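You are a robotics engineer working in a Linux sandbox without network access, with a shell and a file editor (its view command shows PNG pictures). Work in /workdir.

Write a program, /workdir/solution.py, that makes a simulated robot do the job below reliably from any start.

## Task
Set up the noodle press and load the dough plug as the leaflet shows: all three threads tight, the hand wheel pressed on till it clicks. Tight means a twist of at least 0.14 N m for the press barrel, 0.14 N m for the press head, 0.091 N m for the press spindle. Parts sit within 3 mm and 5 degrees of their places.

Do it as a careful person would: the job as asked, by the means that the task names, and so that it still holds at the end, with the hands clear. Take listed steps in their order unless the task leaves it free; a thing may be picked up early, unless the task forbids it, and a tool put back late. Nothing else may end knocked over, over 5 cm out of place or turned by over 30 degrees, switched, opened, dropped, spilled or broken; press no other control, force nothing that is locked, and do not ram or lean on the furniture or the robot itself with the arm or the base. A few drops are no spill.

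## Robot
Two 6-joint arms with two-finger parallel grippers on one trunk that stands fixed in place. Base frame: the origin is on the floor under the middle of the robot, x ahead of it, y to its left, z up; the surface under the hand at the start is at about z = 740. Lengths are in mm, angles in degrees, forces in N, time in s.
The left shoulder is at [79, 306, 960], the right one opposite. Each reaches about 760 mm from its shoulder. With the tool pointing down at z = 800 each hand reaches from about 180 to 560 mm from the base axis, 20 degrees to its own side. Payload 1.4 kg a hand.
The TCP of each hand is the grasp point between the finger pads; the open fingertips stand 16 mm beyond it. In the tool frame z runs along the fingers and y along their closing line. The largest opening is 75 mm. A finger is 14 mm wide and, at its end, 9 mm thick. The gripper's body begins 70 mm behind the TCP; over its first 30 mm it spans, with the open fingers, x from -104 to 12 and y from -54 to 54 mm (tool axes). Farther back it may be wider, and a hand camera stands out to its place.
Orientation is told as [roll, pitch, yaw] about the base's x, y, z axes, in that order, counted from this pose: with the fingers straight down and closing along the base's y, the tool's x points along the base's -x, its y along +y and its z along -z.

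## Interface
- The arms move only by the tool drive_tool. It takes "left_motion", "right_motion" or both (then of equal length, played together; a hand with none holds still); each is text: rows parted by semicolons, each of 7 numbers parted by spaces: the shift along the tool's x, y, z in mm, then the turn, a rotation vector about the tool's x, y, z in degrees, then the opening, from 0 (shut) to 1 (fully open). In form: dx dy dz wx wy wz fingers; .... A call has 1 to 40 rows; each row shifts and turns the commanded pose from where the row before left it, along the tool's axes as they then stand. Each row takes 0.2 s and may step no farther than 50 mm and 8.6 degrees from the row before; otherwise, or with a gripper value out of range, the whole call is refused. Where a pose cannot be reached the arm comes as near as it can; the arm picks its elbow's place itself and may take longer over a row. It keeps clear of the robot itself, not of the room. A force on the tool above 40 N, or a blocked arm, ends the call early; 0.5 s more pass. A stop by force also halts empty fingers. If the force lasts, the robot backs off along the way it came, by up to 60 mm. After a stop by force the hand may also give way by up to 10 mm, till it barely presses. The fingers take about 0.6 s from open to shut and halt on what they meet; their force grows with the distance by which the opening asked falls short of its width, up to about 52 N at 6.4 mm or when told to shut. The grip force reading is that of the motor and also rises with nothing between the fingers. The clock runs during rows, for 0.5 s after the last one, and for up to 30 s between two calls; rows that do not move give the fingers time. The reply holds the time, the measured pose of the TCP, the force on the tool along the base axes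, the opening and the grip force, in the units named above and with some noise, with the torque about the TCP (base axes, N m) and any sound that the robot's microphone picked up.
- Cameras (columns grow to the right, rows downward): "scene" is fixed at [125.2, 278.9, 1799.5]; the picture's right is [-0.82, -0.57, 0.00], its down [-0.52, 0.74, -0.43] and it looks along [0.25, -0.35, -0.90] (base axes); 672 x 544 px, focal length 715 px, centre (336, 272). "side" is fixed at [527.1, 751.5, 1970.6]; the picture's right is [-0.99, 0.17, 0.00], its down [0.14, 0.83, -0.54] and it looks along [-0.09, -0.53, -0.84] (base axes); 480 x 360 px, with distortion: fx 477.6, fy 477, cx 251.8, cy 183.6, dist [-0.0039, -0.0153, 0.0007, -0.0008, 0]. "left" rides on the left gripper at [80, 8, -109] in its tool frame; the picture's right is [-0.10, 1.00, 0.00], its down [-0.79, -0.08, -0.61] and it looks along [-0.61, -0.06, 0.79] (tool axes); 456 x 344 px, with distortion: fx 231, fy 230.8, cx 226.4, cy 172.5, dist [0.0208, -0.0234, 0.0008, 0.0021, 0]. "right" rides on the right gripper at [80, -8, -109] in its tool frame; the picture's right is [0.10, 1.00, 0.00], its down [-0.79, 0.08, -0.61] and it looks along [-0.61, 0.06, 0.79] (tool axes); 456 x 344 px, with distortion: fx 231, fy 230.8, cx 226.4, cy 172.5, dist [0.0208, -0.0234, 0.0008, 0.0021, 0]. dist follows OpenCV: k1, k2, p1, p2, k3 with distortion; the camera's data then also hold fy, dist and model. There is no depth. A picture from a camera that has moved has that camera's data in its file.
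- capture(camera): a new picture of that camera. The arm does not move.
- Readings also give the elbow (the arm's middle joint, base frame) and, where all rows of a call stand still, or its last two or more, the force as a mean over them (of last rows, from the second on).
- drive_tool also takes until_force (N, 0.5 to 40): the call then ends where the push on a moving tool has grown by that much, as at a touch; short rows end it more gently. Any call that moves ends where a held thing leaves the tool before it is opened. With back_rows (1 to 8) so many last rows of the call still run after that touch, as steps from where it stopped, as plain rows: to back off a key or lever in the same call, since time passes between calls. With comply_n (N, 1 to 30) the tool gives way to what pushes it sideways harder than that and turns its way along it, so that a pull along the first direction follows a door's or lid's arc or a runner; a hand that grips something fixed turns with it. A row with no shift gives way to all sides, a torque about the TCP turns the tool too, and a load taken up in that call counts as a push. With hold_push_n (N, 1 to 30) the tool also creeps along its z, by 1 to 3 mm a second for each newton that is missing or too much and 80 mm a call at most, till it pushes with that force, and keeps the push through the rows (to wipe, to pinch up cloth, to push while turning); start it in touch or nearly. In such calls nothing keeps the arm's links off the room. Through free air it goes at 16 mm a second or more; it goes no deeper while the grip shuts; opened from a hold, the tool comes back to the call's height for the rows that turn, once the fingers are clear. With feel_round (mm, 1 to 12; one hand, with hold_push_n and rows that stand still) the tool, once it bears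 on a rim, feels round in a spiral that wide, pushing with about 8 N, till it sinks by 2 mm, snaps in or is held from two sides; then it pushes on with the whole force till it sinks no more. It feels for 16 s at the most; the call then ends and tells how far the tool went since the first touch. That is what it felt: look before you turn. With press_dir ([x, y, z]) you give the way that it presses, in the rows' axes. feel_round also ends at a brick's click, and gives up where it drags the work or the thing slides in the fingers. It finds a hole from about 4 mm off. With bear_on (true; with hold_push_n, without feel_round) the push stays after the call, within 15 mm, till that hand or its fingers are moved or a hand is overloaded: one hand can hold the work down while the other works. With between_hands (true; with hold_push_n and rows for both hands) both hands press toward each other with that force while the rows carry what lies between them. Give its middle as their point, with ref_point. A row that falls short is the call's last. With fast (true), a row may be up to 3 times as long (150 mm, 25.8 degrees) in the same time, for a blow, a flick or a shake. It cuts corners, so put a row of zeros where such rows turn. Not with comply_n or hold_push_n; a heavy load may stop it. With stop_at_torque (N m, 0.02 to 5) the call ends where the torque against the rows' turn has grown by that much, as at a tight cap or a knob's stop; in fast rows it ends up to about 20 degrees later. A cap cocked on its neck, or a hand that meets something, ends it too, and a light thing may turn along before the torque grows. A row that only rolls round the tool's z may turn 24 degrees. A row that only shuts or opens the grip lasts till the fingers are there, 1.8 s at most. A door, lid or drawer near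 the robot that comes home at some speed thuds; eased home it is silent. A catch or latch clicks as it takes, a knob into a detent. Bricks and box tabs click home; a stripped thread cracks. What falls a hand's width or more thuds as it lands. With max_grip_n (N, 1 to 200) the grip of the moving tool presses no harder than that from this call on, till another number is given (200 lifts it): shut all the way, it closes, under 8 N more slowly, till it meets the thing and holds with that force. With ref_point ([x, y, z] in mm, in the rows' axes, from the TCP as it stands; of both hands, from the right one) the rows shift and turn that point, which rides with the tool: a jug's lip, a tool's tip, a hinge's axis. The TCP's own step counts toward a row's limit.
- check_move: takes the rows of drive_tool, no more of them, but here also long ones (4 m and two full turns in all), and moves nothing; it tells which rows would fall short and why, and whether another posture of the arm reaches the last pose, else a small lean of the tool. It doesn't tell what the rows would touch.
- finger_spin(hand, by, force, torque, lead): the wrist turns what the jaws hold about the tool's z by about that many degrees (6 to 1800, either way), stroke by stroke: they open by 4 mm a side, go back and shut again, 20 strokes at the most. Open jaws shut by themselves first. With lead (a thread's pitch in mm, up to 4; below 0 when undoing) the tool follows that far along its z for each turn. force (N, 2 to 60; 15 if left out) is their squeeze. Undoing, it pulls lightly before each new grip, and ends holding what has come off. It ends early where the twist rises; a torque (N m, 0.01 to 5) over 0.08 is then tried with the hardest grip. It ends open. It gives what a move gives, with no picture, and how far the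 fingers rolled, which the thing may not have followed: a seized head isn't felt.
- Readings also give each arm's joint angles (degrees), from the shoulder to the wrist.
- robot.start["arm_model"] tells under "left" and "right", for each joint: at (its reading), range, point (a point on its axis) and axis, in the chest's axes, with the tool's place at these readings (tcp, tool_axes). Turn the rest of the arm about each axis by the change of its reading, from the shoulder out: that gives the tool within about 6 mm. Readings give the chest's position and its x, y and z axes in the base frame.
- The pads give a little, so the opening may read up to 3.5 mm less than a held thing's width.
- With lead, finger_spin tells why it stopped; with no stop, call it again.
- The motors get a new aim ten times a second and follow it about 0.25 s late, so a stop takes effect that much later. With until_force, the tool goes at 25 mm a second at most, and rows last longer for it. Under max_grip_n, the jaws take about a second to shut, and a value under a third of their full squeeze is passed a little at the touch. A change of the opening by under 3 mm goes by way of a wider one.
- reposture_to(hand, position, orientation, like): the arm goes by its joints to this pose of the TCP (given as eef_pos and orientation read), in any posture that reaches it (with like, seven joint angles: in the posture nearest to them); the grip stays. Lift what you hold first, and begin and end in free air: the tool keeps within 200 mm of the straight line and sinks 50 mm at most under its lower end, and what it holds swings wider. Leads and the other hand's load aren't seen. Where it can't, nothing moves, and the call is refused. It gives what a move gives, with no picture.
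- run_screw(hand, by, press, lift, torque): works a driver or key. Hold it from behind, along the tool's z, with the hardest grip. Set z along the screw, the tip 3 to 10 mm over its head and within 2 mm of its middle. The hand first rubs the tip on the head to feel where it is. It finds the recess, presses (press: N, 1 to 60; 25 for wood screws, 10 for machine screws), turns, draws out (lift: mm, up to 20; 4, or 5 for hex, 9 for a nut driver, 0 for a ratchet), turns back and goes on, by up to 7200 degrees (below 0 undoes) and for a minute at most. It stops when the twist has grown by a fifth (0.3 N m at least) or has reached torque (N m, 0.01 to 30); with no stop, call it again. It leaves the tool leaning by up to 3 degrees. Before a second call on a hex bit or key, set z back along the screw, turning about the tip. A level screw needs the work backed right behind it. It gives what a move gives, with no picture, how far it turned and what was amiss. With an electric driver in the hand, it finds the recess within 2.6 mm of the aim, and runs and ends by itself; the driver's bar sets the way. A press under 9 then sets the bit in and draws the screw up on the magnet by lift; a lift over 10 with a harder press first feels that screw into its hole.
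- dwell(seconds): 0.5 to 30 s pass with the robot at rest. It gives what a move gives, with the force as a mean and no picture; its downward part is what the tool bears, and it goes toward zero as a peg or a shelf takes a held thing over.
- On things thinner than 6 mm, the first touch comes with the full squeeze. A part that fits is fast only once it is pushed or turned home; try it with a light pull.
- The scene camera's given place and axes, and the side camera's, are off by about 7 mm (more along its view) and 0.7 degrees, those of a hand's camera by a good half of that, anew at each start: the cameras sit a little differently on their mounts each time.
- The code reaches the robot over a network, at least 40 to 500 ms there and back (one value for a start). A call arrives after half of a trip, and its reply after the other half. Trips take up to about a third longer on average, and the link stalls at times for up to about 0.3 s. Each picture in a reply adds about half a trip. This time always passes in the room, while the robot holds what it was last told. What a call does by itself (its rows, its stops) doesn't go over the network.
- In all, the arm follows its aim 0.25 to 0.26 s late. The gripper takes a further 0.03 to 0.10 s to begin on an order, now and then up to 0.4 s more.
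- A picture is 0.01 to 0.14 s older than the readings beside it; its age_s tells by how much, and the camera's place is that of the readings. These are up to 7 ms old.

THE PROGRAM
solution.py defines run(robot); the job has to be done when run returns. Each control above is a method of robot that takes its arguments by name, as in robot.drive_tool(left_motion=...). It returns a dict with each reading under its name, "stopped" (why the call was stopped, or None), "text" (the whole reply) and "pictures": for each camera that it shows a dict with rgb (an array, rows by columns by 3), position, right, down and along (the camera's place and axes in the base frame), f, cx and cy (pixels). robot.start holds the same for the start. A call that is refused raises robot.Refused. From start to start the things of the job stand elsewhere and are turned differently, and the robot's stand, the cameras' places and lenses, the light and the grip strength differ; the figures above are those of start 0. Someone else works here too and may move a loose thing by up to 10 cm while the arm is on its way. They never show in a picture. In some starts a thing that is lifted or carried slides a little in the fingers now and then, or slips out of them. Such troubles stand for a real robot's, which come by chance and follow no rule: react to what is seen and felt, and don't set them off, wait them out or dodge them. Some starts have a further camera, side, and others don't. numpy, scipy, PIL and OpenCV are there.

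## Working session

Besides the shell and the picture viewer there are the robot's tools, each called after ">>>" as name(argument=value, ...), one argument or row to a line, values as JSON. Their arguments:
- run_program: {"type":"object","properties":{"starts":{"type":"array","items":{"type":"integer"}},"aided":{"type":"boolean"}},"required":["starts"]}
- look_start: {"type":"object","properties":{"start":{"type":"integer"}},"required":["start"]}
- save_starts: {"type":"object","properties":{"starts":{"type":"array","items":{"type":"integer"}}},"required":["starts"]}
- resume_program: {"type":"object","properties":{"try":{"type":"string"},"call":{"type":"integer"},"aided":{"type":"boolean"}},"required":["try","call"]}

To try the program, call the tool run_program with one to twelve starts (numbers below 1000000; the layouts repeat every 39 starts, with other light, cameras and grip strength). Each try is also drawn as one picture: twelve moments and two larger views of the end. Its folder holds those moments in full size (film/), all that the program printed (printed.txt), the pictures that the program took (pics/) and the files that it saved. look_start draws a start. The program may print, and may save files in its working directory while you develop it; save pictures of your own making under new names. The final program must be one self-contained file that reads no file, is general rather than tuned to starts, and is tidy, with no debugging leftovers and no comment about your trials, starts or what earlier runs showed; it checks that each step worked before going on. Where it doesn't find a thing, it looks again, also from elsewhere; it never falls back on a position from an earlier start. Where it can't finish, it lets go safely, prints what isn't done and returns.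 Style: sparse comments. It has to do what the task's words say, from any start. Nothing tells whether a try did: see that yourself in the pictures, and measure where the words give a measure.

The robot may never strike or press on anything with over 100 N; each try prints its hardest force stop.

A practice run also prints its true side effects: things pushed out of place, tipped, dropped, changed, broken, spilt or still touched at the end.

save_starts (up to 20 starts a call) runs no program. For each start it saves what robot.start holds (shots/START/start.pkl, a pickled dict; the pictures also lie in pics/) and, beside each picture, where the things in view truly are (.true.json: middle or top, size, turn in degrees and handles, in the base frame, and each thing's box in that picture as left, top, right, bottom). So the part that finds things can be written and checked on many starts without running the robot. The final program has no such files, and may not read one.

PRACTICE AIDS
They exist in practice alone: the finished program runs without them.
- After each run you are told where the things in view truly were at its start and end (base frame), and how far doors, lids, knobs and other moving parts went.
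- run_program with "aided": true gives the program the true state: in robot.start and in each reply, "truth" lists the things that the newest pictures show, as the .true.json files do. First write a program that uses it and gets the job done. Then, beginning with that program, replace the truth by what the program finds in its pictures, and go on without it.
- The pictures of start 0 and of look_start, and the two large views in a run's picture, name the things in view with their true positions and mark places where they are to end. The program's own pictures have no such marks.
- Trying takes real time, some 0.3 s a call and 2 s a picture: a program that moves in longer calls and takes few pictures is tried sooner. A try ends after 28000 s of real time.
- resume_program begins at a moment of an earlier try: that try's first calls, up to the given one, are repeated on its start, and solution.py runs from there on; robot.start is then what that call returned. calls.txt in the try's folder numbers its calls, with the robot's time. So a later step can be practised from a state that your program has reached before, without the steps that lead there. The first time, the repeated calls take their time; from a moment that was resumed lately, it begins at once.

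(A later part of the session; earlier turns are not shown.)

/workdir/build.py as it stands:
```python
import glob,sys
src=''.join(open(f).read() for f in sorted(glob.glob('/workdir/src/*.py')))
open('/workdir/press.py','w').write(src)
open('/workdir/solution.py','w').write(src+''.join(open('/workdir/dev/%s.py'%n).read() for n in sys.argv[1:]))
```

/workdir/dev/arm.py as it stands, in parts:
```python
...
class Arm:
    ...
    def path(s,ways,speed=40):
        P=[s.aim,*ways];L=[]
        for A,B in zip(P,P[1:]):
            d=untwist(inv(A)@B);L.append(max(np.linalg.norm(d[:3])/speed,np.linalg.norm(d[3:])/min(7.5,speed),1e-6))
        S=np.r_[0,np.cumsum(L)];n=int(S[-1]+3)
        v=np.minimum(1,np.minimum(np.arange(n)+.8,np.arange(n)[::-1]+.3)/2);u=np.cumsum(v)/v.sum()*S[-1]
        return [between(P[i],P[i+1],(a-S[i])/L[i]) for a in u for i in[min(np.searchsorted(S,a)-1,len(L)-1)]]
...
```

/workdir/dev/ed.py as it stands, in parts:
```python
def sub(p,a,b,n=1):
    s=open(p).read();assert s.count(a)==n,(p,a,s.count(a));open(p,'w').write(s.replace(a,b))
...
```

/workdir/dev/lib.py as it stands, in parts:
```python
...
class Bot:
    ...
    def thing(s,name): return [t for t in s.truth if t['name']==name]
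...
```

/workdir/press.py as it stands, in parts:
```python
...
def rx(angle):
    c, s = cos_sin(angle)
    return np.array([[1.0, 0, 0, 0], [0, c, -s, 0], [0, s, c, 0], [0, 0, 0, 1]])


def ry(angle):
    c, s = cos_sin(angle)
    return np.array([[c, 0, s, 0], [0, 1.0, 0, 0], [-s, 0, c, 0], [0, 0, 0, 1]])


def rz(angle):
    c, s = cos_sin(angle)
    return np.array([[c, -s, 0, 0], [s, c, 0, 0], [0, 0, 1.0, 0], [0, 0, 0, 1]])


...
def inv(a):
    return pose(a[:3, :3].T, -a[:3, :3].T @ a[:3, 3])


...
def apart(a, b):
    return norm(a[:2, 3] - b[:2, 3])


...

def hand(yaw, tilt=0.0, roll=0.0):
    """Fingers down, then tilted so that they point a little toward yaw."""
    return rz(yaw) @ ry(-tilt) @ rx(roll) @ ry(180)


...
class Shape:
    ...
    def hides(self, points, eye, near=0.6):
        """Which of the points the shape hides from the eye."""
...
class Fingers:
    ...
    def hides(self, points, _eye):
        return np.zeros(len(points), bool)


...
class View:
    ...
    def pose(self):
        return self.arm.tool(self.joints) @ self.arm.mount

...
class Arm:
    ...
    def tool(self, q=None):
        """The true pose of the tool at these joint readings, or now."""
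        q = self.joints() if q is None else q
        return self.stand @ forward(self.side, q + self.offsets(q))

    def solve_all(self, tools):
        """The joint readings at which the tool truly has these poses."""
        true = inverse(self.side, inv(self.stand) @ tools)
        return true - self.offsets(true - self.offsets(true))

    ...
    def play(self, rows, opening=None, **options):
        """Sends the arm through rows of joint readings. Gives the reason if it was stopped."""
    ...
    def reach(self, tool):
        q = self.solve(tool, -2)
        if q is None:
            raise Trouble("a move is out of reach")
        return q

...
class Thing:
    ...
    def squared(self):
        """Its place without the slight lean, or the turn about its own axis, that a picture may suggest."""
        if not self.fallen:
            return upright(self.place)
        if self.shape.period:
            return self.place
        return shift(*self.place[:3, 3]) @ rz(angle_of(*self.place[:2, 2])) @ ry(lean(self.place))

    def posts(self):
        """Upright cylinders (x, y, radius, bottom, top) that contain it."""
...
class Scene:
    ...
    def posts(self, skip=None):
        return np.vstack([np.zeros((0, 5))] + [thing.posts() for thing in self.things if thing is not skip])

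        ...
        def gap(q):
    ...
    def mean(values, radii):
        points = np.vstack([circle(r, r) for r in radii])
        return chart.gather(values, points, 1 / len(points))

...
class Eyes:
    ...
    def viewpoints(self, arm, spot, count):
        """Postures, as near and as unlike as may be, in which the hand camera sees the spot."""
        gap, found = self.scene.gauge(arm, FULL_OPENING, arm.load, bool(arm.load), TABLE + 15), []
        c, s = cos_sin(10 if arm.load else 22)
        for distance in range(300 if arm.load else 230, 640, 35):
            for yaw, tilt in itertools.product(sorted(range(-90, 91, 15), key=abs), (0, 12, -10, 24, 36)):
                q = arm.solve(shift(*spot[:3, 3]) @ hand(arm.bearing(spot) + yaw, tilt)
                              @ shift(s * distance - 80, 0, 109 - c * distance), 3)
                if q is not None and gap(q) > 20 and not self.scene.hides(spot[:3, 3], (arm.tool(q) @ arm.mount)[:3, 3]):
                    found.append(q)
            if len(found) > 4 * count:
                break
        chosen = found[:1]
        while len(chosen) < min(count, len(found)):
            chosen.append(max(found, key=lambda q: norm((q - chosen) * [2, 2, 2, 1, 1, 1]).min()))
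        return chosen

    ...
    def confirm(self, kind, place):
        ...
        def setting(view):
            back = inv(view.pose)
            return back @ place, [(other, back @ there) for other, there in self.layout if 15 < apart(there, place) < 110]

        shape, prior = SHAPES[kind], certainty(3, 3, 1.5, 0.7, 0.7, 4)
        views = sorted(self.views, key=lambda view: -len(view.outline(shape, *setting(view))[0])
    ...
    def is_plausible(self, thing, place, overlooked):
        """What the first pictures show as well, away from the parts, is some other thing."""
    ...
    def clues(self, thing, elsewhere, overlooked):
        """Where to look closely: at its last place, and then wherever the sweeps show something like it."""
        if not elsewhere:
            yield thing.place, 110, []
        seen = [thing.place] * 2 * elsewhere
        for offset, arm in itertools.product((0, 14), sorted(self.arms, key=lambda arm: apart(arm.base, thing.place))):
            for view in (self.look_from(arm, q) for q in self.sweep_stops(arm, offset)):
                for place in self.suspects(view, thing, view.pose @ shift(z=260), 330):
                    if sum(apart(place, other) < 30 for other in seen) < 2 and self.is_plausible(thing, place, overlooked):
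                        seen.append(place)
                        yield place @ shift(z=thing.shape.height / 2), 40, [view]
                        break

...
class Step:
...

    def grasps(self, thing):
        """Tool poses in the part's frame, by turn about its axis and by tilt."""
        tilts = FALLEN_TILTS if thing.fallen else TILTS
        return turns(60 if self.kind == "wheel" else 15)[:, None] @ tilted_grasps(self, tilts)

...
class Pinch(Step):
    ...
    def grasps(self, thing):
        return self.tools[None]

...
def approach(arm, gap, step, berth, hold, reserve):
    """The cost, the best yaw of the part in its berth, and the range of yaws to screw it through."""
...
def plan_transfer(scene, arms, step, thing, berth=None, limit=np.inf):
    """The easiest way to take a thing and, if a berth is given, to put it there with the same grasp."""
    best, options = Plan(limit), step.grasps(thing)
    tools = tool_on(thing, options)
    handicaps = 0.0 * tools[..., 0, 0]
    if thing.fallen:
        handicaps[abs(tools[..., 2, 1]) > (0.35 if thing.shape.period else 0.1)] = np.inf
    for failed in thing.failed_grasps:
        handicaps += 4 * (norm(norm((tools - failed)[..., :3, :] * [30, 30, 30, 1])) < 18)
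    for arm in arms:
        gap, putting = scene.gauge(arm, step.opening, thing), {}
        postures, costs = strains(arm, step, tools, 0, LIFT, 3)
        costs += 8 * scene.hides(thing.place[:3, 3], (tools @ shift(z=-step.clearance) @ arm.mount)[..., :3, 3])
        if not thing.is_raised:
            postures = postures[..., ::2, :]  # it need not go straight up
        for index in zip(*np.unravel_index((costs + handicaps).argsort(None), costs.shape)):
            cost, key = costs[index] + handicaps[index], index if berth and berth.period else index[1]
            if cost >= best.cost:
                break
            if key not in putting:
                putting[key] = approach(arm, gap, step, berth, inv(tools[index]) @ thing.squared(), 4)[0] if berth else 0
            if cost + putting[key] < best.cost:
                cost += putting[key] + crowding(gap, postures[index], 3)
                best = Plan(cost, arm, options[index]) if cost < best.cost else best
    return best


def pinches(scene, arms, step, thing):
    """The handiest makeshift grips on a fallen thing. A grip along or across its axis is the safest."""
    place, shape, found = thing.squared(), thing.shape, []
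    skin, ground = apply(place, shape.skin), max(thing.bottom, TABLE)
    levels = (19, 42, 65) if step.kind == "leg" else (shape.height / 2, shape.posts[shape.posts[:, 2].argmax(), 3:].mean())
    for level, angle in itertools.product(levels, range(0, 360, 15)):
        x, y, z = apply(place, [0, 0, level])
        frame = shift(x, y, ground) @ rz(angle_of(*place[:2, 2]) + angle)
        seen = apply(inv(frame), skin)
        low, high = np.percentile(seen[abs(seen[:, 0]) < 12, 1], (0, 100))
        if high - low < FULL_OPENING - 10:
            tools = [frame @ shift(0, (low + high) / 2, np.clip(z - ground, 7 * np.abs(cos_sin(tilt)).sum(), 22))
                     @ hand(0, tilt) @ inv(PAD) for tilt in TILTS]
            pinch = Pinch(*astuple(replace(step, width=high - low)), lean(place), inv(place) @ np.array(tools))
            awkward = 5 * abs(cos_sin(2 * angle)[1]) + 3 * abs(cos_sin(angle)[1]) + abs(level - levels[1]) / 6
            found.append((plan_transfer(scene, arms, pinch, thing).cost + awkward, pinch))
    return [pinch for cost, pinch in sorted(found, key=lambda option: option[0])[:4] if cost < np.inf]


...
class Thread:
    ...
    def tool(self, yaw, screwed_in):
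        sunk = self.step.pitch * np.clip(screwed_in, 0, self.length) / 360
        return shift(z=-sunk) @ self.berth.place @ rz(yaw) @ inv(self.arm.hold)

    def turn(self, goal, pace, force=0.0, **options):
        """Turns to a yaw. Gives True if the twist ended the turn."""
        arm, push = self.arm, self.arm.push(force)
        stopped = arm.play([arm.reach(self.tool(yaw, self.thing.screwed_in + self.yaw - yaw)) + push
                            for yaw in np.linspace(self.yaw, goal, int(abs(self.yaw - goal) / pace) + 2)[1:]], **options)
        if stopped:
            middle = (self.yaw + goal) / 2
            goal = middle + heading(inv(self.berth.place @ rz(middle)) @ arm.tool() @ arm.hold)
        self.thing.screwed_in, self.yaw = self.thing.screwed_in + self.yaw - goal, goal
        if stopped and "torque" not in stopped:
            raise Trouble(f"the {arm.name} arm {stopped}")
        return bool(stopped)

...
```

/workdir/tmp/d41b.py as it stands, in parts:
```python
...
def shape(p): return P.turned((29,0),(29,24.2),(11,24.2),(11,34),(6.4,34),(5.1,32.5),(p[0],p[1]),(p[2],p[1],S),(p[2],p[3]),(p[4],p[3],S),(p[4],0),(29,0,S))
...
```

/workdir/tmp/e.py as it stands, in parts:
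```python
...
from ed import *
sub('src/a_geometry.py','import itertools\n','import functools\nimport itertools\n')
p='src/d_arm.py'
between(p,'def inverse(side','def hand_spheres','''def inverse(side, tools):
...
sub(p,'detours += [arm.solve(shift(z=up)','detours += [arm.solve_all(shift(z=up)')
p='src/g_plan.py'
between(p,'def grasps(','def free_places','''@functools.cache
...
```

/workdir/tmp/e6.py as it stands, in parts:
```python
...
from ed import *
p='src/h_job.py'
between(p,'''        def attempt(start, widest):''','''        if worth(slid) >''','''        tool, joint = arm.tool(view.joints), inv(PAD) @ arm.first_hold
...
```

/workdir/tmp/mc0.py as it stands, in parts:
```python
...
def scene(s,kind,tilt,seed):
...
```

```bash
cd /workdir; python - <<'E'
import sys;sys.path.insert(0,'dev')
from ed import *
sub('src/f_finding.py','''                if q is not None and gap(q) > 20 and not self.scene.hides(spot[:3, 3], (arm.tool(q) @ arm.mount)[:3, 3]):
                    found.append(q)''','''                if q is not None and gap(q) > 20 and not self.scene.hides(spot[:3, 3], arm.camera(q)[:3, 3]):
                    found.append(q)''')
sub('src/d_arm.py','''    def solve_all(self''','''    def camera(self, q):
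        return self.tool(q) @ self.mount

    def solve_all(self''')
sub('src/c_vision.py','return self.arm.tool(self.joints) @ self.arm.mount','return self.arm.camera(self.joints)')
sub('src/f_finding.py','''            return back @ place, [(other, back @ there) for other, there in self.layout if 15 < apart(there, place) < 110]

''','''            return back @ place, [(other, back @ there) for other, there in neighbours]

        neighbours = [(other, there) for other, there in self.layout if 15 < apart(there, place) < 110]
''')
sub('src/f_finding.py','''                    if sum(apart(place, other) < 30 for other in seen) < 2 and self.is_plausible(thing, place, overlooked):
''','''                    is_new = sum(apart(place, other) < 30 for other in seen) < 2
                    if is_new and self.is_plausible(thing, place, overlooked):
''')
sub('src/g_plan.py','''                putting[key] = approach(arm, gap, step, berth, inv(tools[index]) @ thing.squared(), 4)[0] if berth else 0
''','''                hold = inv(tools[index]) @ thing.squared()
                putting[key] = approach(arm, gap, step, berth, hold, 4)[0] if berth else 0
''')
sub('src/g_plan.py','''    levels = (19, 42, 65) if step.kind == "leg" else (shape.height / 2, shape.posts[shape.posts[:, 2].argmax(), 3:].mean())
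''','''    widest = shape.posts[shape.posts[:, 2].argmax()]
    levels = (19, 42, 65) if step.kind == "leg" else (shape.height / 2, widest[3:].mean())
''')
sub('src/h_job.py','''        stopped = arm.play([arm.reach(self.tool(yaw, self.thing.screwed_in + self.yaw - yaw)) + push
                            for yaw in np.linspace(self.yaw, goal, int(abs(self.yaw - goal) / pace) + 2)[1:]], **options)
''','''        rows = [arm.reach(self.tool(yaw, self.thing.screwed_in + self.yaw - yaw)) + push
                for yaw in np.linspace(self.yaw, goal, int(abs(self.yaw - goal) / pace) + 2)[1:]]
        stopped = arm.play(rows, **options)
''')
sub('src/g_plan.py','''    def grasps(self, thing):
        return self.tools[None]''','''    def grasps(self, _thing):
        return self.tools[None]''')
sub('src/a_geometry.py','''def hand(yaw, tilt=0.0, roll=0.0):''','''def hand(yaw, tilt=0.0):''')
sub('src/a_geometry.py','''rz(yaw) @ ry(-tilt) @ rx(roll) @ ry(180)''','''rz(yaw) @ ry(180 - tilt)''')
E
grep -n 'hand(' src/*.py | grep -v hand_spheres | cut -c1-170; python build.py; awk 'length>120' solution.py | wc -l; python -c "import solution"; cmp solution.py press.py; grep -n 'print' solution.py; grep -n 'open(\|pickle\|truth' solution.py | grep -v 'def \|arm.open\|is_open'
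```

```text
src/a_geometry.py:112:def hand(yaw, tilt=0.0):
src/e_scene.py:178:        goal = arm.reach(arm.base @ rz(28 * arm.side) @ shift(215, 0, 1000) @ hand(0))
src/f_finding.py:119:        stops = [arm.solve(arm.base @ rz((bearing - offset) * arm.side) @ shift(radius, 0, height) @ hand(0, tilt))
src/f_finding.py:133:                q = arm.solve(shift(*spot[:3, 3]) @ hand(arm.bearing(spot) + yaw, tilt)
src/g_plan.py:121:        return np.array([shift(0, 40.5 * side, 20) @ rx(-22 * side) @ hand(0, tilt) @ inv(PAD)
src/g_plan.py:130:                                                           @ rz(30 * (step.kind == "wheel")) @ hand(0, tilt) @ inv(PAD)]
src/g_plan.py:220:                     @ hand(0, tilt) @ inv(PAD) for tilt in TILTS]
0
2083:                print(f"Trying again, as {trouble}.")
2123:                print(f"The {arm.name} hand is not parked, as {trouble}.")
2131:        print(f"Stopped, as {trouble}. Not fitted: {', '.join(step.kind for step, _ in job.to_do())}.")
```

>>> run_program(
  starts=[200,201,202,203,204,205,206,207,208,209,210,211],
  aided=false,
)

```text
start 200: the program ran to its end; ended at 1388 s after 587 calls; force stops 0; side effects: none; picture: runs/042_start200/film.png
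truly, at the start (base frame, mm): press foot middle [354.0, 15.0, 756.0], turned -91.0 degrees; noodle dish middle [293.0, 185.0, 754.0], turned -109.0 degrees; press leg middle [521.0, 278.0, 790.0], turned -92.0 degrees; press leg middle [520.0, 228.0, 790.0], turned -92.0 degrees; press leg middle [518.0, 178.0, 790.0], turned -92.0 degrees; press cradle middle [334.0, 350.0, 748.0], turned 132.0 degrees; noodle die middle [454.0, -335.0, 749.0], turned 26.0 degrees; dough plug middle [443.0, -223.0, 760.0], turned -62.0 degrees; piston middle [535.0, 57.0, 755.0], turned 0.0 degrees; press barrel middle [391.0, -137.0, 778.0], turned -8.0 degrees; press head middle [501.0, -103.0, 757.0], turned -67.0 degrees; press spindle middle [546.0, 387.0, 767.0], turned 59.0 degrees; hand wheel middle [401.0, 166.0, 753.0], turned 164.0 degrees; pin rack middle [519.0, 203.0, 753.0], turned -92.0 degrees; dough saucer middle [314.0, -330.0, 747.0], turned -90.0 degrees; leaflet middle [688.0, 40.0, 873.0], turned -90.0 degrees
truly, at the end (base frame, mm): press foot middle [354.0, 15.0, 756.0], turned -91.0 degrees; noodle dish middle [355.0, 16.0, 768.0], turned -80.0 degrees; press leg middle [322.0, 73.0, 798.0], turned -123.0 degrees; press leg middle [320.0, -42.0, 798.0], turned -98.0 degrees; press leg middle [420.0, 13.0, 799.0], turned -43.0 degrees; press cradle middle [346.0, 29.0, 837.0], turned 29.0 degrees; noodle die middle [354.0, 16.0, 846.0], turned 72.0 degrees; dough plug middle [352.0, 13.0, 875.0], turned -24.0 degrees; piston middle [353.0, 15.0, 910.0], turned 0.0 degrees; press barrel middle [354.0, 15.0, 876.0], turned 23.0 degrees; press head middle [354.0, 15.0, 923.0], turned -124.0 degrees; press spindle middle [354.0, 15.0, 954.0], turned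 60.0 degrees; hand wheel middle [354.0, 15.0, 984.0], turned 159.0 degrees; dough saucer middle [314.0, -330.0, 747.0], turned -90.0 degrees; pot cap middle [384.0, 605.0, 745.0], turned -90.0 degrees; thumb nut middle [489.0, 610.0, 748.0], turned -90.0 degrees

start 201: the program ran to its end; ended at 1216 s after 556 calls; force stops 0; side effects: none; picture: runs/042_start201/film.png
truly, at the start (base frame, mm): press foot middle [363.0, -208.0, 756.0], turned -1.0 degrees; noodle dish middle [399.0, -4.0, 754.0], turned 118.0 degrees; press leg middle [566.0, 264.0, 790.0], turned -87.0 degrees; press leg middle [569.0, 215.0, 790.0], turned -87.0 degrees; press leg middle [571.0, 165.0, 790.0], turned -87.0 degrees; press cradle middle [442.0, 259.0, 748.0], turned -87.0 degrees; noodle die middle [339.0, -375.0, 749.0], turned 108.0 degrees; dough plug middle [324.0, -589.0, 760.0], turned 135.0 degrees; piston middle [441.0, -339.0, 755.0], turned 178.0 degrees; press barrel middle [482.0, -485.0, 778.0], turned 121.0 degrees; press head middle [515.0, -44.0, 757.0], turned 120.0 degrees; press spindle middle [439.0, 97.0, 767.0], turned 31.0 degrees; hand wheel middle [533.0, -280.0, 753.0], turned 85.0 degrees; chilli paste pot middle [344.0, 455.0, 753.0], turned -90.0 degrees; pot cap middle [434.0, 455.0, 745.0], turned -90.0 degrees; dough saucer middle [364.0, -480.0, 747.0], turned -90.0 degrees
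truly, at the end (base frame, mm): press foot middle [363.0, -208.0, 756.0], turned -1.0 degrees; noodle dish middle [363.0, -208.0, 768.0], turned 56.0 degrees; press leg middle [365.0, -141.0, 798.0], turned -149.0 degrees; press leg middle [305.0, -239.0, 799.0], turned -174.0 degrees; press leg middle [420.0, -242.0, 798.0], turned -140.0 degrees; press cradle middle [377.0, -216.0, 837.0], turned -122.0 degrees; noodle die middle [363.0, -207.0, 846.0], turned 125.0 degrees; dough plug middle [360.0, -207.0, 875.0], turned 135.0 degrees; piston middle [363.0, -207.0, 910.0], turned -163.0 degrees; press barrel middle [363.0, -207.0, 876.0], turned 129.0 degrees; press head middle [363.0, -207.0, 923.0], turned 130.0 degrees; press spindle middle [363.0, -207.0, 954.0], turned 16.0 degrees; hand wheel middle [363.0, -207.0, 984.0], turned 48.0 degrees; chilli paste pot middle [344.0, 455.0, 753.0], turned -90.0 degrees; dough saucer middle [364.0, -480.0, 747.0], turned -90.0 degrees; pot cap middle [434.0, 455.0, 745.0], turned -90.0 degrees

start 202: the program ran to its end; ended at 1709 s after 699 calls; force stops 0; side effects: none; picture: runs/042_start202/film.png
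truly, at the start (base frame, mm): press foot middle [465.0, -74.0, 756.0], turned 160.0 degrees; noodle dish middle [282.0, 121.0, 754.0], turned 177.0 degrees; press leg middle [479.0, 236.0, 790.0], turned -87.0 degrees; press leg middle [482.0, 186.0, 790.0], turned -87.0 degrees; press leg middle [484.0, 136.0, 790.0], turned -87.0 degrees; press cradle middle [351.0, 324.0, 748.0], turned 95.0 degrees; noodle die middle [264.0, -192.0, 749.0], turned -127.0 degrees; dough plug middle [371.0, -337.0, 760.0], turned -65.0 degrees; piston middle [509.0, -319.0, 755.0], turned 70.0 degrees; press barrel middle [291.0, -104.0, 778.0], turned -128.0 degrees; press head middle [386.0, -261.0, 757.0], turned -94.0 degrees; press spindle middle [313.0, 214.0, 767.0], turned 16.0 degrees; hand wheel middle [551.0, -432.0, 753.0], turned -129.0 degrees; chilli paste pot middle [294.0, 505.0, 753.0], turned -90.0 degrees; pot cap middle [384.0, 505.0, 745.0], turned -90.0 degrees; dough saucer middle [314.0, -430.0, 747.0], turned -90.0 degrees
truly, at the end (base frame, mm): press foot middle [465.0, -74.0, 756.0], turned 160.0 degrees; noodle dish middle [466.0, -75.0, 768.0], turned 172.0 degrees; press leg middle [423.0, -23.0, 798.0], turned -130.0 degrees; press leg middle [443.0, -136.0, 798.0], turned -146.0 degrees; press leg middle [530.0, -62.0, 799.0], turned -132.0 degrees; press cradle middle [454.0, -61.0, 837.0], turned 40.0 degrees; noodle die middle [465.0, -73.0, 846.0], turned -166.0 degrees; dough plug middle [463.0, -75.0, 875.0], turned -22.0 degrees; piston middle [465.0, -74.0, 910.0], turned 104.0 degrees; press barrel middle [465.0, -74.0, 876.0], turned -108.0 degrees; press head middle [465.0, -74.0, 923.0], turned -29.0 degrees; press spindle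 middle [465.0, -74.0, 954.0], turned -47.0 degrees; hand wheel middle [464.0, -74.0, 984.0], turned -59.0 degrees; dough saucer middle [314.0, -430.0, 747.0], turned -90.0 degrees; chilli paste pot middle [294.0, 505.0, 753.0], turned -90.0 degrees; steamed leaf parcel middle [289.0, 633.0, 753.0], turned -93.0 degrees

start 203: the program ran to its end; ended at 1482 s after 627 calls; force stops 0; side effects: none; picture: runs/042_start203/film.png
truly, at the start (base frame, mm): press foot middle [483.0, -173.0, 756.0], turned -110.0 degrees; noodle dish middle [342.0, 1.0, 754.0], turned -85.0 degrees; press leg middle [543.0, 157.0, 790.0], turned -91.0 degrees; press leg middle [542.0, 107.0, 790.0], turned -91.0 degrees; press leg middle [541.0, 57.0, 790.0], turned -91.0 degrees; press cradle middle [410.0, 201.0, 748.0], turned -101.0 degrees; noodle die middle [482.0, -499.0, 749.0], turned 173.0 degrees; dough plug middle [312.0, -285.0, 760.0], turned -82.0 degrees; piston middle [303.0, -409.0, 755.0], turned 61.0 degrees; press barrel middle [386.0, -344.0, 778.0], turned 81.0 degrees; press head middle [650.0, -445.0, 757.0], turned 72.0 degrees; press spindle middle [670.0, 130.0, 767.0], turned 70.0 degrees; hand wheel middle [428.0, -427.0, 753.0], turned 76.0 degrees; chilli paste pot middle [344.0, 405.0, 753.0], turned -90.0 degrees; pot cap middle [434.0, 405.0, 745.0], turned -90.0 degrees; steamed leaf parcel middle [339.0, 533.0, 753.0], turned -93.0 degrees
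truly, at the end (base frame, mm): press foot middle [483.0, -173.0, 756.0], turned -110.0 degrees; noodle dish middle [482.0, -175.0, 768.0], turned -148.0 degrees; press leg middle [470.0, -108.0, 799.0], turned -124.0 degrees; press leg middle [432.0, -216.0, 799.0], turned -121.0 degrees; press leg middle [545.0, -195.0, 798.0], turned -145.0 degrees; press cradle middle [498.0, -179.0, 837.0], turned -110.0 degrees; noodle die middle [482.0, -173.0, 846.0], turned -145.0 degrees; dough plug middle [481.0, -172.0, 875.0], turned -71.0 degrees; piston middle [483.0, -173.0, 910.0], turned 102.0 degrees; press barrel middle [482.0, -173.0, 876.0], turned 141.0 degrees; press head middle [482.0, -173.0, 923.0], turned 149.0 degrees; press spindle middle [482.0, -173.0, 954.0], turned -34.0 degrees; hand wheel middle [482.0, -173.0, 984.0], turned 114.0 degrees; chilli paste pot middle [344.0, 405.0, 753.0], turned -90.0 degrees; steamed leaf parcel middle [339.0, 533.0, 753.0], turned -93.0 degrees; dough saucer middle [364.0, -530.0, 747.0], turned -90.0 degrees

start 204: the program ran to its end; ended at 1302 s after 599 calls; force stops 0; side effects: none; picture: runs/042_start204/film.png
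truly, at the start (base frame, mm): press foot middle [444.0, -120.0, 756.0], turned -95.0 degrees; noodle dish middle [472.0, 63.0, 754.0], turned 144.0 degrees; press leg middle [601.0, 179.0, 790.0], turned -93.0 degrees; press leg middle [598.0, 129.0, 790.0], turned -93.0 degrees; press leg middle [595.0, 79.0, 790.0], turned -93.0 degrees; press cradle middle [501.0, 312.0, 748.0], turned 147.0 degrees; noodle die middle [399.0, -306.0, 749.0], turned -149.0 degrees; dough plug middle [447.0, -564.0, 760.0], turned 146.0 degrees; piston middle [654.0, -420.0, 755.0], turned -116.0 degrees; press barrel middle [528.0, -378.0, 778.0], turned 96.0 degrees; press head middle [606.0, -187.0, 757.0], turned 22.0 degrees; press spindle middle [615.0, -40.0, 767.0], turned 4.0 degrees; hand wheel middle [578.0, -284.0, 753.0], turned 34.0 degrees; chilli paste pot middle [394.0, 455.0, 753.0], turned -90.0 degrees; pot cap middle [484.0, 455.0, 745.0], turned -90.0 degrees; steamed leaf parcel middle [389.0, 583.0, 753.0], turned -93.0 degrees
truly, at the end (base frame, mm): press foot middle [444.0, -120.0, 756.0], turned -95.0 degrees; noodle dish middle [444.0, -120.0, 768.0], turned 146.0 degrees; press leg middle [416.0, -60.0, 799.0], turned -131.0 degrees; press leg middle [406.0, -174.0, 798.0], turned -145.0 degrees; press leg middle [510.0, -125.0, 799.0], turned -119.0 degrees; press cradle middle [434.0, -133.0, 837.0], turned 145.0 degrees; noodle die middle [444.0, -119.0, 846.0], turned -132.0 degrees; dough plug middle [443.0, -120.0, 875.0], turned -174.0 degrees; piston middle [443.0, -119.0, 910.0], turned -77.0 degrees; press barrel middle [444.0, -120.0, 876.0], turned 147.0 degrees; press head middle [444.0, -120.0, 923.0], turned 72.0 degrees;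 press spindle middle [444.0, -120.0, 954.0], turned 77.0 degrees; hand wheel middle [444.0, -120.0, 984.0], turned 61.0 degrees; chilli paste pot middle [394.0, 455.0, 753.0], turned -90.0 degrees; steamed leaf parcel middle [389.0, 583.0, 753.0], turned -93.0 degrees; dough saucer middle [452.0, -494.0, 747.0], turned -112.0 degrees
Trying again, as the leg slipped out.

start 205: the program ran to its end; ended at 1148 s after 520 calls; force stops 0; side effects: none; picture: runs/042_start205/film.png
truly, at the start (base frame, mm): press foot middle [283.0, -118.0, 756.0], turned -92.0 degrees; noodle dish middle [314.0, 119.0, 754.0], turned 99.0 degrees; press leg middle [431.0, 269.0, 790.0], turned -82.0 degrees; press leg middle [438.0, 220.0, 790.0], turned -82.0 degrees; press leg middle [446.0, 170.0, 790.0], turned -82.0 degrees; press cradle middle [245.0, 348.0, 748.0], turned 1.0 degrees; noodle die middle [452.0, -161.0, 749.0], turned 129.0 degrees; dough plug middle [477.0, -309.0, 760.0], turned 161.0 degrees; piston middle [351.0, -267.0, 755.0], turned -42.0 degrees; press barrel middle [461.0, -439.0, 778.0], turned -100.0 degrees; press head middle [293.0, -355.0, 757.0], turned 169.0 degrees; press spindle middle [361.0, 29.0, 767.0], turned 109.0 degrees; hand wheel middle [426.0, -60.0, 753.0], turned -171.0 degrees; chilli paste pot middle [244.0, 455.0, 753.0], turned -90.0 degrees; pot cap middle [334.0, 455.0, 745.0], turned -90.0 degrees; thumb nut middle [439.0, 460.0, 748.0], turned -90.0 degrees
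truly, at the end (base frame, mm): press foot middle [283.0, -118.0, 756.0], turned -92.0 degrees; noodle dish middle [282.0, -116.0, 768.0], turned 157.0 degrees; press leg middle [252.0, -60.0, 799.0], turned -144.0 degrees; press leg middle [349.0, -120.0, 798.0], turned -146.0 degrees; press leg middle [248.0, -175.0, 798.0], turned -168.0 degrees; press cradle middle [299.0, -119.0, 837.0], turned -92.0 degrees; noodle die middle [283.0, -119.0, 846.0], turned 148.0 degrees; dough plug middle [280.0, -119.0, 875.0], turned -167.0 degrees; piston middle [282.0, -119.0, 910.0], turned -10.0 degrees; press barrel middle [283.0, -118.0, 876.0], turned -63.0 degrees; press head middle [283.0, -118.0, 923.0], turned -174.0 degrees; press spindle middle [283.0, -118.0, 954.0], turned 172.0 degrees; hand wheel middle [283.0, -118.0, 984.0], turned -116.0 degrees; chilli paste pot middle [244.0, 455.0, 753.0], turned -90.0 degrees; dough saucer middle [264.0, -480.0, 747.0], turned -90.0 degrees; pot cap middle [334.0, 455.0, 745.0], turned -90.0 degrees

start 206: the program ran to its end; ended at 1374 s after 634 calls; force stops 0; side effects: none; picture: runs/042_start206/film.png
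truly, at the start (base frame, mm): press foot middle [375.0, -32.0, 756.0], turned 106.0 degrees; noodle dish middle [344.0, 173.0, 754.0], turned 161.0 degrees; press leg middle [492.0, 368.0, 790.0], turned -88.0 degrees; press leg middle [494.0, 318.0, 790.0], turned -88.0 degrees; press leg middle [496.0, 268.0, 790.0], turned -88.0 degrees; press cradle middle [355.0, 393.0, 748.0], turned -4.0 degrees; noodle die middle [255.0, -278.0, 749.0], turned -30.0 degrees; dough plug middle [508.0, -296.0, 760.0], turned 73.0 degrees; piston middle [422.0, -309.0, 755.0], turned 127.0 degrees; press barrel middle [543.0, -68.0, 778.0], turned 100.0 degrees; press head middle [391.0, -229.0, 757.0], turned 173.0 degrees; press spindle middle [585.0, 279.0, 767.0], turned -16.0 degrees; hand wheel middle [522.0, -203.0, 753.0], turned -86.0 degrees; chilli paste pot middle [294.0, 555.0, 753.0], turned -90.0 degrees; pot cap middle [384.0, 555.0, 745.0], turned -90.0 degrees; dough saucer middle [314.0, -380.0, 747.0], turned -90.0 degrees
truly, at the end (base frame, mm): press foot middle [375.0, -32.0, 756.0], turned 106.0 degrees; noodle dish middle [375.0, -32.0, 768.0], turned 126.0 degrees; press leg middle [391.0, 32.0, 798.0], turned -144.0 degrees; press leg middle [312.0, -51.0, 798.0], turned -159.0 degrees; press leg middle [422.0, -78.0, 799.0], turned -138.0 degrees; press cradle middle [379.0, -16.0, 837.0], turned -14.0 degrees; noodle die middle [374.0, -33.0, 846.0], turned -24.0 degrees; dough plug middle [375.0, -33.0, 875.0], turned 106.0 degrees; piston middle [374.0, -33.0, 910.0], turned 164.0 degrees; press barrel middle [375.0, -32.0, 876.0], turned 144.0 degrees; press head middle [375.0, -32.0, 923.0], turned -113.0 degrees; press spindle middle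 [375.0, -32.0, 954.0], turned -19.0 degrees; hand wheel middle [375.0, -32.0, 984.0], turned -54.0 degrees; dough saucer middle [314.0, -380.0, 747.0], turned -90.0 degrees; chilli paste pot middle [294.0, 555.0, 753.0], turned -90.0 degrees; pin rack middle [494.0, 294.0, 753.0], turned -88.0 degrees

start 207: the program ran to its end; ended at 1949 s after 920 calls; force stops 0; side effects: none; picture: runs/042_start207/film.png
truly, at the start (base frame, mm): press foot middle [323.0, -31.0, 756.0], turned -91.0 degrees; noodle dish middle [396.0, 149.0, 754.0], turned 93.0 degrees; press leg middle [509.0, 350.0, 790.0], turned -97.0 degrees; press leg middle [503.0, 300.0, 790.0], turned -97.0 degrees; press leg middle [497.0, 250.0, 790.0], turned -97.0 degrees; press cradle middle [333.0, 302.0, 748.0], turned 32.0 degrees; noodle die middle [277.0, -160.0, 749.0], turned 101.0 degrees; dough plug middle [312.0, -459.0, 760.0], turned 26.0 degrees; piston middle [318.0, -243.0, 755.0], turned 144.0 degrees; press barrel middle [480.0, 10.0, 778.0], turned 7.0 degrees; press head middle [488.0, -143.0, 757.0], turned -133.0 degrees; press spindle middle [516.0, 88.0, 767.0], turned -10.0 degrees; hand wheel middle [499.0, -331.0, 753.0], turned -81.0 degrees; dough saucer middle [379.0, -441.0, 747.0], turned -124.0 degrees; pin rack middle [500.0, 275.0, 753.0], turned -97.0 degrees; leaflet middle [675.0, -29.0, 873.0], turned -87.0 degrees
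truly, at the end (base frame, mm): press foot middle [323.0, -31.0, 756.0], turned -91.0 degrees; noodle dish middle [321.0, -32.0, 768.0], turned 81.0 degrees; press leg middle [290.0, 27.0, 798.0], turned -162.0 degrees; press leg middle [289.0, -88.0, 799.0], turned -171.0 degrees; press leg middle [388.0, -31.0, 799.0], turned -140.0 degrees; press cradle middle [314.0, -16.0, 837.0], turned 29.0 degrees; noodle die middle [322.0, -30.0, 846.0], turned 143.0 degrees; dough plug middle [321.0, -33.0, 875.0], turned 57.0 degrees; piston middle [322.0, -31.0, 910.0], turned 174.0 degrees; press barrel middle [322.0, -31.0, 876.0], turned 6.0 degrees; press head middle [488.0, -143.0, 757.0], turned -133.0 degrees; press spindle middle [516.0, 88.0, 767.0], turned -10.0 degrees; hand wheel middle [499.0, -331.0, 753.0], turned -81.0 degrees; chilli paste pot middle [294.0, 555.0, 753.0], turned -90.0 degrees; pot cap middle [384.0, 555.0, 745.0], turned -90.0 degrees; leaflet middle [675.0, -29.0, 873.0], turned -87.0 degrees
Trying again, as the piston did not go in.
Trying again, as the piston could not be lined up.
Trying again, as the piston could not be lined up.
Trying again, as the piston could not be lined up.
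Stopped, as the piston could not be fitted. Not fitted: piston, head, spindle, wheel.
The right hand is not parked, as a move is out of reach.

start 208: the program ran to its end; ended at 1436 s after 566 calls; force stops 0; side effects: none; picture: runs/042_start208/film.png
truly, at the start (base frame, mm): press foot middle [408.0, -81.0, 756.0], turned -90.0 degrees; noodle dish middle [313.0, 167.0, 754.0], turned -98.0 degrees; press leg middle [481.0, 339.0, 790.0], turned -93.0 degrees; press leg middle [478.0, 289.0, 790.0], turned -93.0 degrees; press leg middle [475.0, 239.0, 790.0], turned -93.0 degrees; press cradle middle [319.0, 340.0, 748.0], turned 79.0 degrees; noodle die middle [318.0, 52.0, 749.0], turned 4.0 degrees; dough plug middle [355.0, -424.0, 765.0], turned -111.0 degrees; piston middle [535.0, -46.0, 755.0], turned 167.0 degrees; press barrel middle [398.0, -278.0, 778.0], turned -87.0 degrees; press head middle [507.0, -469.0, 757.0], turned 52.0 degrees; press spindle middle [286.0, -66.0, 767.0], turned -143.0 degrees; hand wheel middle [575.0, -321.0, 753.0], turned -56.0 degrees; chilli paste pot middle [294.0, 505.0, 753.0], turned -90.0 degrees; pot cap middle [384.0, 505.0, 745.0], turned -90.0 degrees; steamed leaf parcel middle [289.0, 633.0, 753.0], turned -93.0 degrees
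truly, at the end (base frame, mm): press foot middle [408.0, -81.0, 756.0], turned -90.0 degrees; noodle dish middle [407.0, -80.0, 768.0], turned -120.0 degrees; press leg middle [374.0, -24.0, 798.0], turned -139.0 degrees; press leg middle [376.0, -139.0, 798.0], turned -142.0 degrees; press leg middle [474.0, -80.0, 798.0], turned -134.0 degrees; press cradle middle [399.0, -67.0, 837.0], turned 30.0 degrees; noodle die middle [408.0, -81.0, 846.0], turned -7.0 degrees; dough plug middle [407.0, -81.0, 875.0], turned -55.0 degrees; piston middle [407.0, -81.0, 910.0], turned 143.0 degrees; press barrel middle [408.0, -81.0, 876.0], turned -37.0 degrees; press head middle [408.0, -81.0, 923.0], turned 145.0 degrees; press spindle middle [408.0, -81.0, 954.0], turned -144.0 degrees; hand wheel middle [408.0, -81.0, 984.0], turned -4.0 degrees; chilli paste pot middle [294.0, 505.0, 753.0], turned -90.0 degrees; dough saucer middle [355.0, -424.0, 747.0], turned -111.0 degrees; pot cap middle [384.0, 505.0, 745.0], turned -90.0 degrees

start 209: the program ran to its end; ended at 1399 s after 632 calls; force stops 0; side effects: none; picture: runs/042_start209/film.png
truly, at the start (base frame, mm): press foot middle [393.0, -55.0, 756.0], turned -10.0 degrees; noodle dish middle [268.0, 167.0, 754.0], turned -51.0 degrees; press leg middle [421.0, 245.0, 790.0], turned -80.0 degrees; press leg middle [429.0, 196.0, 790.0], turned -80.0 degrees; press leg middle [438.0, 146.0, 790.0], turned -80.0 degrees; press cradle middle [258.0, 323.0, 748.0], turned 11.0 degrees; noodle die middle [221.0, -83.0, 749.0], turned -70.0 degrees; dough plug middle [490.0, -338.0, 760.0], turned 29.0 degrees; piston middle [285.0, -331.0, 755.0], turned -14.0 degrees; press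 barrel middle [257.0, -240.0, 778.0], turned -174.0 degrees; press head middle [364.0, -334.0, 757.0], turned -177.0 degrees; press spindle middle [434.0, 318.0, 767.0], turned 68.0 degrees; hand wheel middle [387.0, -221.0, 753.0], turned -89.0 degrees; pin rack middle [434.0, 171.0, 753.0], turned -80.0 degrees; dough saucer middle [264.0, -430.0, 747.0], turned -90.0 degrees; leaflet middle [605.0, -40.0, 873.0], turned -90.0 degrees
truly, at the end (base frame, mm): press foot middle [393.0, -55.0, 756.0], turned -10.0 degrees; noodle dish middle [393.0, -54.0, 768.0], turned -180.0 degrees; press leg middle [404.0, 10.0, 798.0], turned -112.0 degrees; press leg middle [331.0, -78.0, 798.0], turned -45.0 degrees; press leg middle [444.0, -98.0, 799.0], turned -124.0 degrees; press cradle middle [396.0, -39.0, 837.0], turned -10.0 degrees; noodle die middle [393.0, -55.0, 846.0], turned -30.0 degrees; dough plug middle [392.0, -56.0, 875.0], turned 61.0 degrees; press barrel middle [393.0, -55.0, 875.0], turned 176.0 degrees; press head middle [393.0, -55.0, 923.0], turned -90.0 degrees; press spindle middle [393.0, -55.0, 954.0], turned 62.0 degrees; hand wheel middle [393.0, -55.0, 984.0], turned -56.0 degrees; dough saucer middle [264.0, -430.0, 747.0], turned -90.0 degrees; chilli paste pot middle [244.0, 505.0, 753.0], turned -90.0 degrees; pot cap middle [334.0, 505.0, 745.0], turned -90.0 degrees; thumb nut middle [439.0, 510.0, 748.0], turned -90.0 degrees

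start 210: the program ran to its end; ended at 1320 s after 568 calls; force stops 0; side effects: none; picture: runs/042_start210/film.png
truly, at the start (base frame, mm): press foot middle [418.0, -74.0, 756.0], turned -90.0 degrees; noodle dish middle [381.0, 127.0, 754.0], turned 34.0 degrees; press leg middle [556.0, 300.0, 790.0], turned -92.0 degrees; press leg middle [554.0, 250.0, 790.0], turned -92.0 degrees; press leg middle [553.0, 200.0, 790.0], turned -92.0 degrees; press cradle middle [399.0, 311.0, 748.0], turned -137.0 degrees; noodle die middle [499.0, -329.0, 749.0], turned 168.0 degrees; dough plug middle [294.0, -501.0, 760.0], turned -82.0 degrees; piston middle [526.0, -438.0, 755.0], turned 69.0 degrees; press barrel middle [485.0, -232.0, 778.0], turned 172.0 degrees; press head middle [630.0, -336.0, 757.0], turned 92.0 degrees; press spindle middle [627.0, 330.0, 767.0], turned 85.0 degrees; hand wheel middle [584.0, -214.0, 753.0], turned 141.0 degrees; chilli paste pot middle [344.0, 505.0, 753.0], turned -90.0 degrees; pot cap middle [434.0, 505.0, 745.0], turned -90.0 degrees; steamed leaf parcel middle [339.0, 633.0, 753.0], turned -93.0 degrees
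truly, at the end (base frame, mm): press foot middle [418.0, -74.0, 756.0], turned -90.0 degrees; noodle dish middle [417.0, -73.0, 768.0], turned 20.0 degrees; press leg middle [385.0, -17.0, 798.0], turned -147.0 degrees; press leg middle [385.0, -131.0, 798.0], turned -146.0 degrees; press leg middle [484.0, -74.0, 798.0], turned -135.0 degrees; press cradle middle [409.0, -88.0, 837.0], turned 150.0 degrees; noodle die middle [418.0, -75.0, 846.0], turned -153.0 degrees; dough plug middle [417.0, -77.0, 875.0], turned -70.0 degrees; piston middle [418.0, -75.0, 910.0], turned 110.0 degrees; press barrel middle [418.0, -74.0, 876.0], turned -148.0 degrees; press head middle [418.0, -74.0, 923.0], turned 156.0 degrees; press spindle middle [418.0, -74.0, 954.0], turned 80.0 degrees; hand wheel middle [418.0, -74.0, 984.0], turned -174.0 degrees; dough saucer middle [364.0, -430.0, 747.0], turned -90.0 degrees; chilli paste pot middle [344.0, 505.0, 753.0], turned -90.0 degrees; pot cap middle [434.0, 505.0, 745.0], turned -90.0 degrees

start 211: the program ran to its end; ended at 1331 s after 548 calls; force stops 0; side effects: none; picture: runs/042_start211/film.png
truly, at the start (base frame, mm): press foot middle [365.0, -198.0, 756.0], turned -3.0 degrees; noodle dish middle [381.0, -28.0, 754.0], turned -46.0 degrees; press leg middle [560.0, 160.0, 790.0], turned -84.0 degrees; press leg middle [565.0, 110.0, 790.0], turned -84.0 degrees; press leg middle [571.0, 60.0, 790.0], turned -84.0 degrees; press cradle middle [415.0, 225.0, 748.0], turned 67.0 degrees; noodle die middle [545.0, -135.0, 749.0], turned -46.0 degrees; dough plug middle [355.0, -643.0, 760.0], turned 113.0 degrees; piston middle [556.0, -522.0, 755.0], turned -36.0 degrees;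 press barrel middle [561.0, -380.0, 778.0], turned -156.0 degrees; press head middle [383.0, -395.0, 757.0], turned -93.0 degrees; press spindle middle [601.0, -197.0, 767.0], turned -96.0 degrees; hand wheel middle [468.0, -353.0, 753.0], turned 119.0 degrees; chilli paste pot middle [344.0, 405.0, 753.0], turned -90.0 degrees; pot cap middle [434.0, 405.0, 745.0], turned -90.0 degrees; steamed leaf parcel middle [339.0, 533.0, 753.0], turned -93.0 degrees
truly, at the end (base frame, mm): press foot middle [365.0, -198.0, 756.0], turned -3.0 degrees; noodle dish middle [364.0, -198.0, 768.0], turned -61.0 degrees; press leg middle [369.0, -133.0, 798.0], turned -127.0 degrees; press leg middle [307.0, -229.0, 798.0], turned -174.0 degrees; press leg middle [421.0, -234.0, 798.0], turned -122.0 degrees; press cradle middle [366.0, -182.0, 837.0], turned -3.0 degrees; noodle die middle [366.0, -198.0, 846.0], turned -49.0 degrees; dough plug middle [364.0, -200.0, 875.0], turned 114.0 degrees; piston middle [365.0, -198.0, 910.0], turned 12.0 degrees; press barrel middle [365.0, -198.0, 876.0], turned -111.0 degrees; press head middle [365.0, -198.0, 923.0], turned -74.0 degrees; press spindle middle [365.0, -198.0, 954.0], turned -78.0 degrees; hand wheel middle [365.0, -198.0, 984.0], turned 170.0 degrees; chilli paste pot middle [344.0, 405.0, 753.0], turned -90.0 degrees; steamed leaf parcel middle [339.0, 533.0, 753.0], turned -93.0 degrees; dough saucer middle [364.0, -530.0, 747.0], turned -90.0 degrees
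```

```bash
cd /workdir; cp solution.py tmp/solution_042.py; cp -r src tmp/src_042; python build.py hook trace wraps
```

```text
(no output)
```

>>> run_program(
  starts=[207,51],
  aided=true,
)

```text
start 207: the program ran to its end; ended at 1238 s after 560 calls; force stops 0; side effects: none; picture: runs/043_start207/film.png
truly, at the start (base frame, mm): press foot middle [323.0, -31.0, 756.0], turned -91.0 degrees; noodle dish middle [396.0, 149.0, 754.0], turned 93.0 degrees; press leg middle [509.0, 350.0, 790.0], turned -97.0 degrees; press leg middle [503.0, 300.0, 790.0], turned -97.0 degrees; press leg middle [497.0, 250.0, 790.0], turned -97.0 degrees; press cradle middle [333.0, 302.0, 748.0], turned 32.0 degrees; noodle die middle [277.0, -160.0, 749.0], turned 101.0 degrees; dough plug middle [312.0, -459.0, 760.0], turned 26.0 degrees; piston middle [318.0, -243.0, 755.0], turned 144.0 degrees; press barrel middle [480.0, 10.0, 778.0], turned 7.0 degrees; press head middle [488.0, -143.0, 757.0], turned -133.0 degrees; press spindle middle [516.0, 88.0, 767.0], turned -10.0 degrees; hand wheel middle [499.0, -331.0, 753.0], turned -81.0 degrees; dough saucer middle [379.0, -441.0, 747.0], turned -124.0 degrees; pin rack middle [500.0, 275.0, 753.0], turned -97.0 degrees; leaflet middle [675.0, -29.0, 873.0], turned -87.0 degrees
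truly, at the end (base frame, mm): press foot middle [323.0, -31.0, 756.0], turned -91.0 degrees; noodle dish middle [322.0, -30.0, 768.0], turned 81.0 degrees; press leg middle [290.0, 27.0, 798.0], turned -166.0 degrees; press leg middle [289.0, -88.0, 798.0], turned -169.0 degrees; press leg middle [389.0, -31.0, 798.0], turned -144.0 degrees; press cradle middle [314.0, -16.0, 837.0], turned 29.0 degrees; piston middle [323.0, -31.0, 910.0], turned 169.0 degrees; press barrel middle [323.0, -30.0, 876.0], turned 5.0 degrees; press head middle [323.0, -30.0, 923.0], turned -95.0 degrees; press spindle middle [323.0, -30.0, 954.0], turned -85.0 degrees; hand wheel middle [323.0, -30.0, 984.0], turned -43.0 degrees; chilli paste pot middle [294.0, 555.0, 753.0], turned -90.0 degrees; dough saucer middle [379.0, -441.0, 747.0], turned -124.0 degrees; pot cap middle [384.0, 555.0, 745.0], turned -90.0 degrees; pin rack middle [500.0, 275.0, 753.0], turned -97.0 degrees; thumb nut middle [489.0, 560.0, 748.0], turned -90.0 degrees
cpu 107 calls 561

start 51: the program ran to its end; ended at 1327 s after 632 calls; force stops 0; side effects: none; picture: runs/043_start51/film.png
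truly, at the start (base frame, mm): press foot middle [323.0, -31.0, 756.0], turned -91.0 degrees; noodle dish middle [396.0, 149.0, 754.0], turned 93.0 degrees; press leg middle [509.0, 350.0, 790.0], turned -97.0 degrees; press leg middle [503.0, 300.0, 790.0], turned -97.0 degrees; press leg middle [497.0, 250.0, 790.0], turned -97.0 degrees; press cradle middle [333.0, 302.0, 748.0], turned 32.0 degrees; noodle die middle [277.0, -160.0, 749.0], turned 101.0 degrees; dough plug middle [312.0, -459.0, 760.0], turned 26.0 degrees; piston middle [318.0, -243.0, 755.0], turned 144.0 degrees; press barrel middle [480.0, 10.0, 778.0], turned 7.0 degrees; press head middle [488.0, -143.0, 757.0], turned -133.0 degrees; press spindle middle [516.0, 88.0, 767.0], turned -10.0 degrees; hand wheel middle [499.0, -331.0, 753.0], turned -81.0 degrees; pin rack middle [500.0, 275.0, 753.0], turned -97.0 degrees; dough saucer middle [379.0, -441.0, 747.0], turned -124.0 degrees; leaflet middle [675.0, -29.0, 873.0], turned -87.0 degrees
truly, at the end (base frame, mm): press foot middle [323.0, -31.0, 756.0], turned -91.0 degrees; noodle dish middle [321.0, -29.0, 768.0], turned 71.0 degrees; press leg middle [290.0, 27.0, 799.0], turned -167.0 degrees; press leg middle [289.0, -88.0, 798.0], turned -173.0 degrees; press leg middle [389.0, -31.0, 798.0], turned -142.0 degrees; press cradle middle [314.0, -16.0, 837.0], turned 29.0 degrees; noodle die middle [322.0, -31.0, 846.0], turned 141.0 degrees; dough plug middle [323.0, -32.0, 875.0], turned 50.0 degrees; piston middle [322.0, -31.0, 910.0], turned 177.0 degrees; press barrel middle [322.0, -30.0, 876.0], turned 15.0 degrees; press head middle [322.0, -30.0, 923.0], turned -89.0 degrees; press spindle middle [322.0, -30.0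, 954.0], turned 22.0 degrees; hand wheel middle [322.0, -30.0, 984.0], turned -42.0 degrees; dough saucer middle [379.0, -441.0, 747.0], turned -124.0 degrees; chilli paste pot middle [294.0, 555.0, 753.0], turned -90.0 degrees; pot cap middle [384.0, 555.0, 745.0], turned -90.0 degrees
cpu 119 calls 633
```

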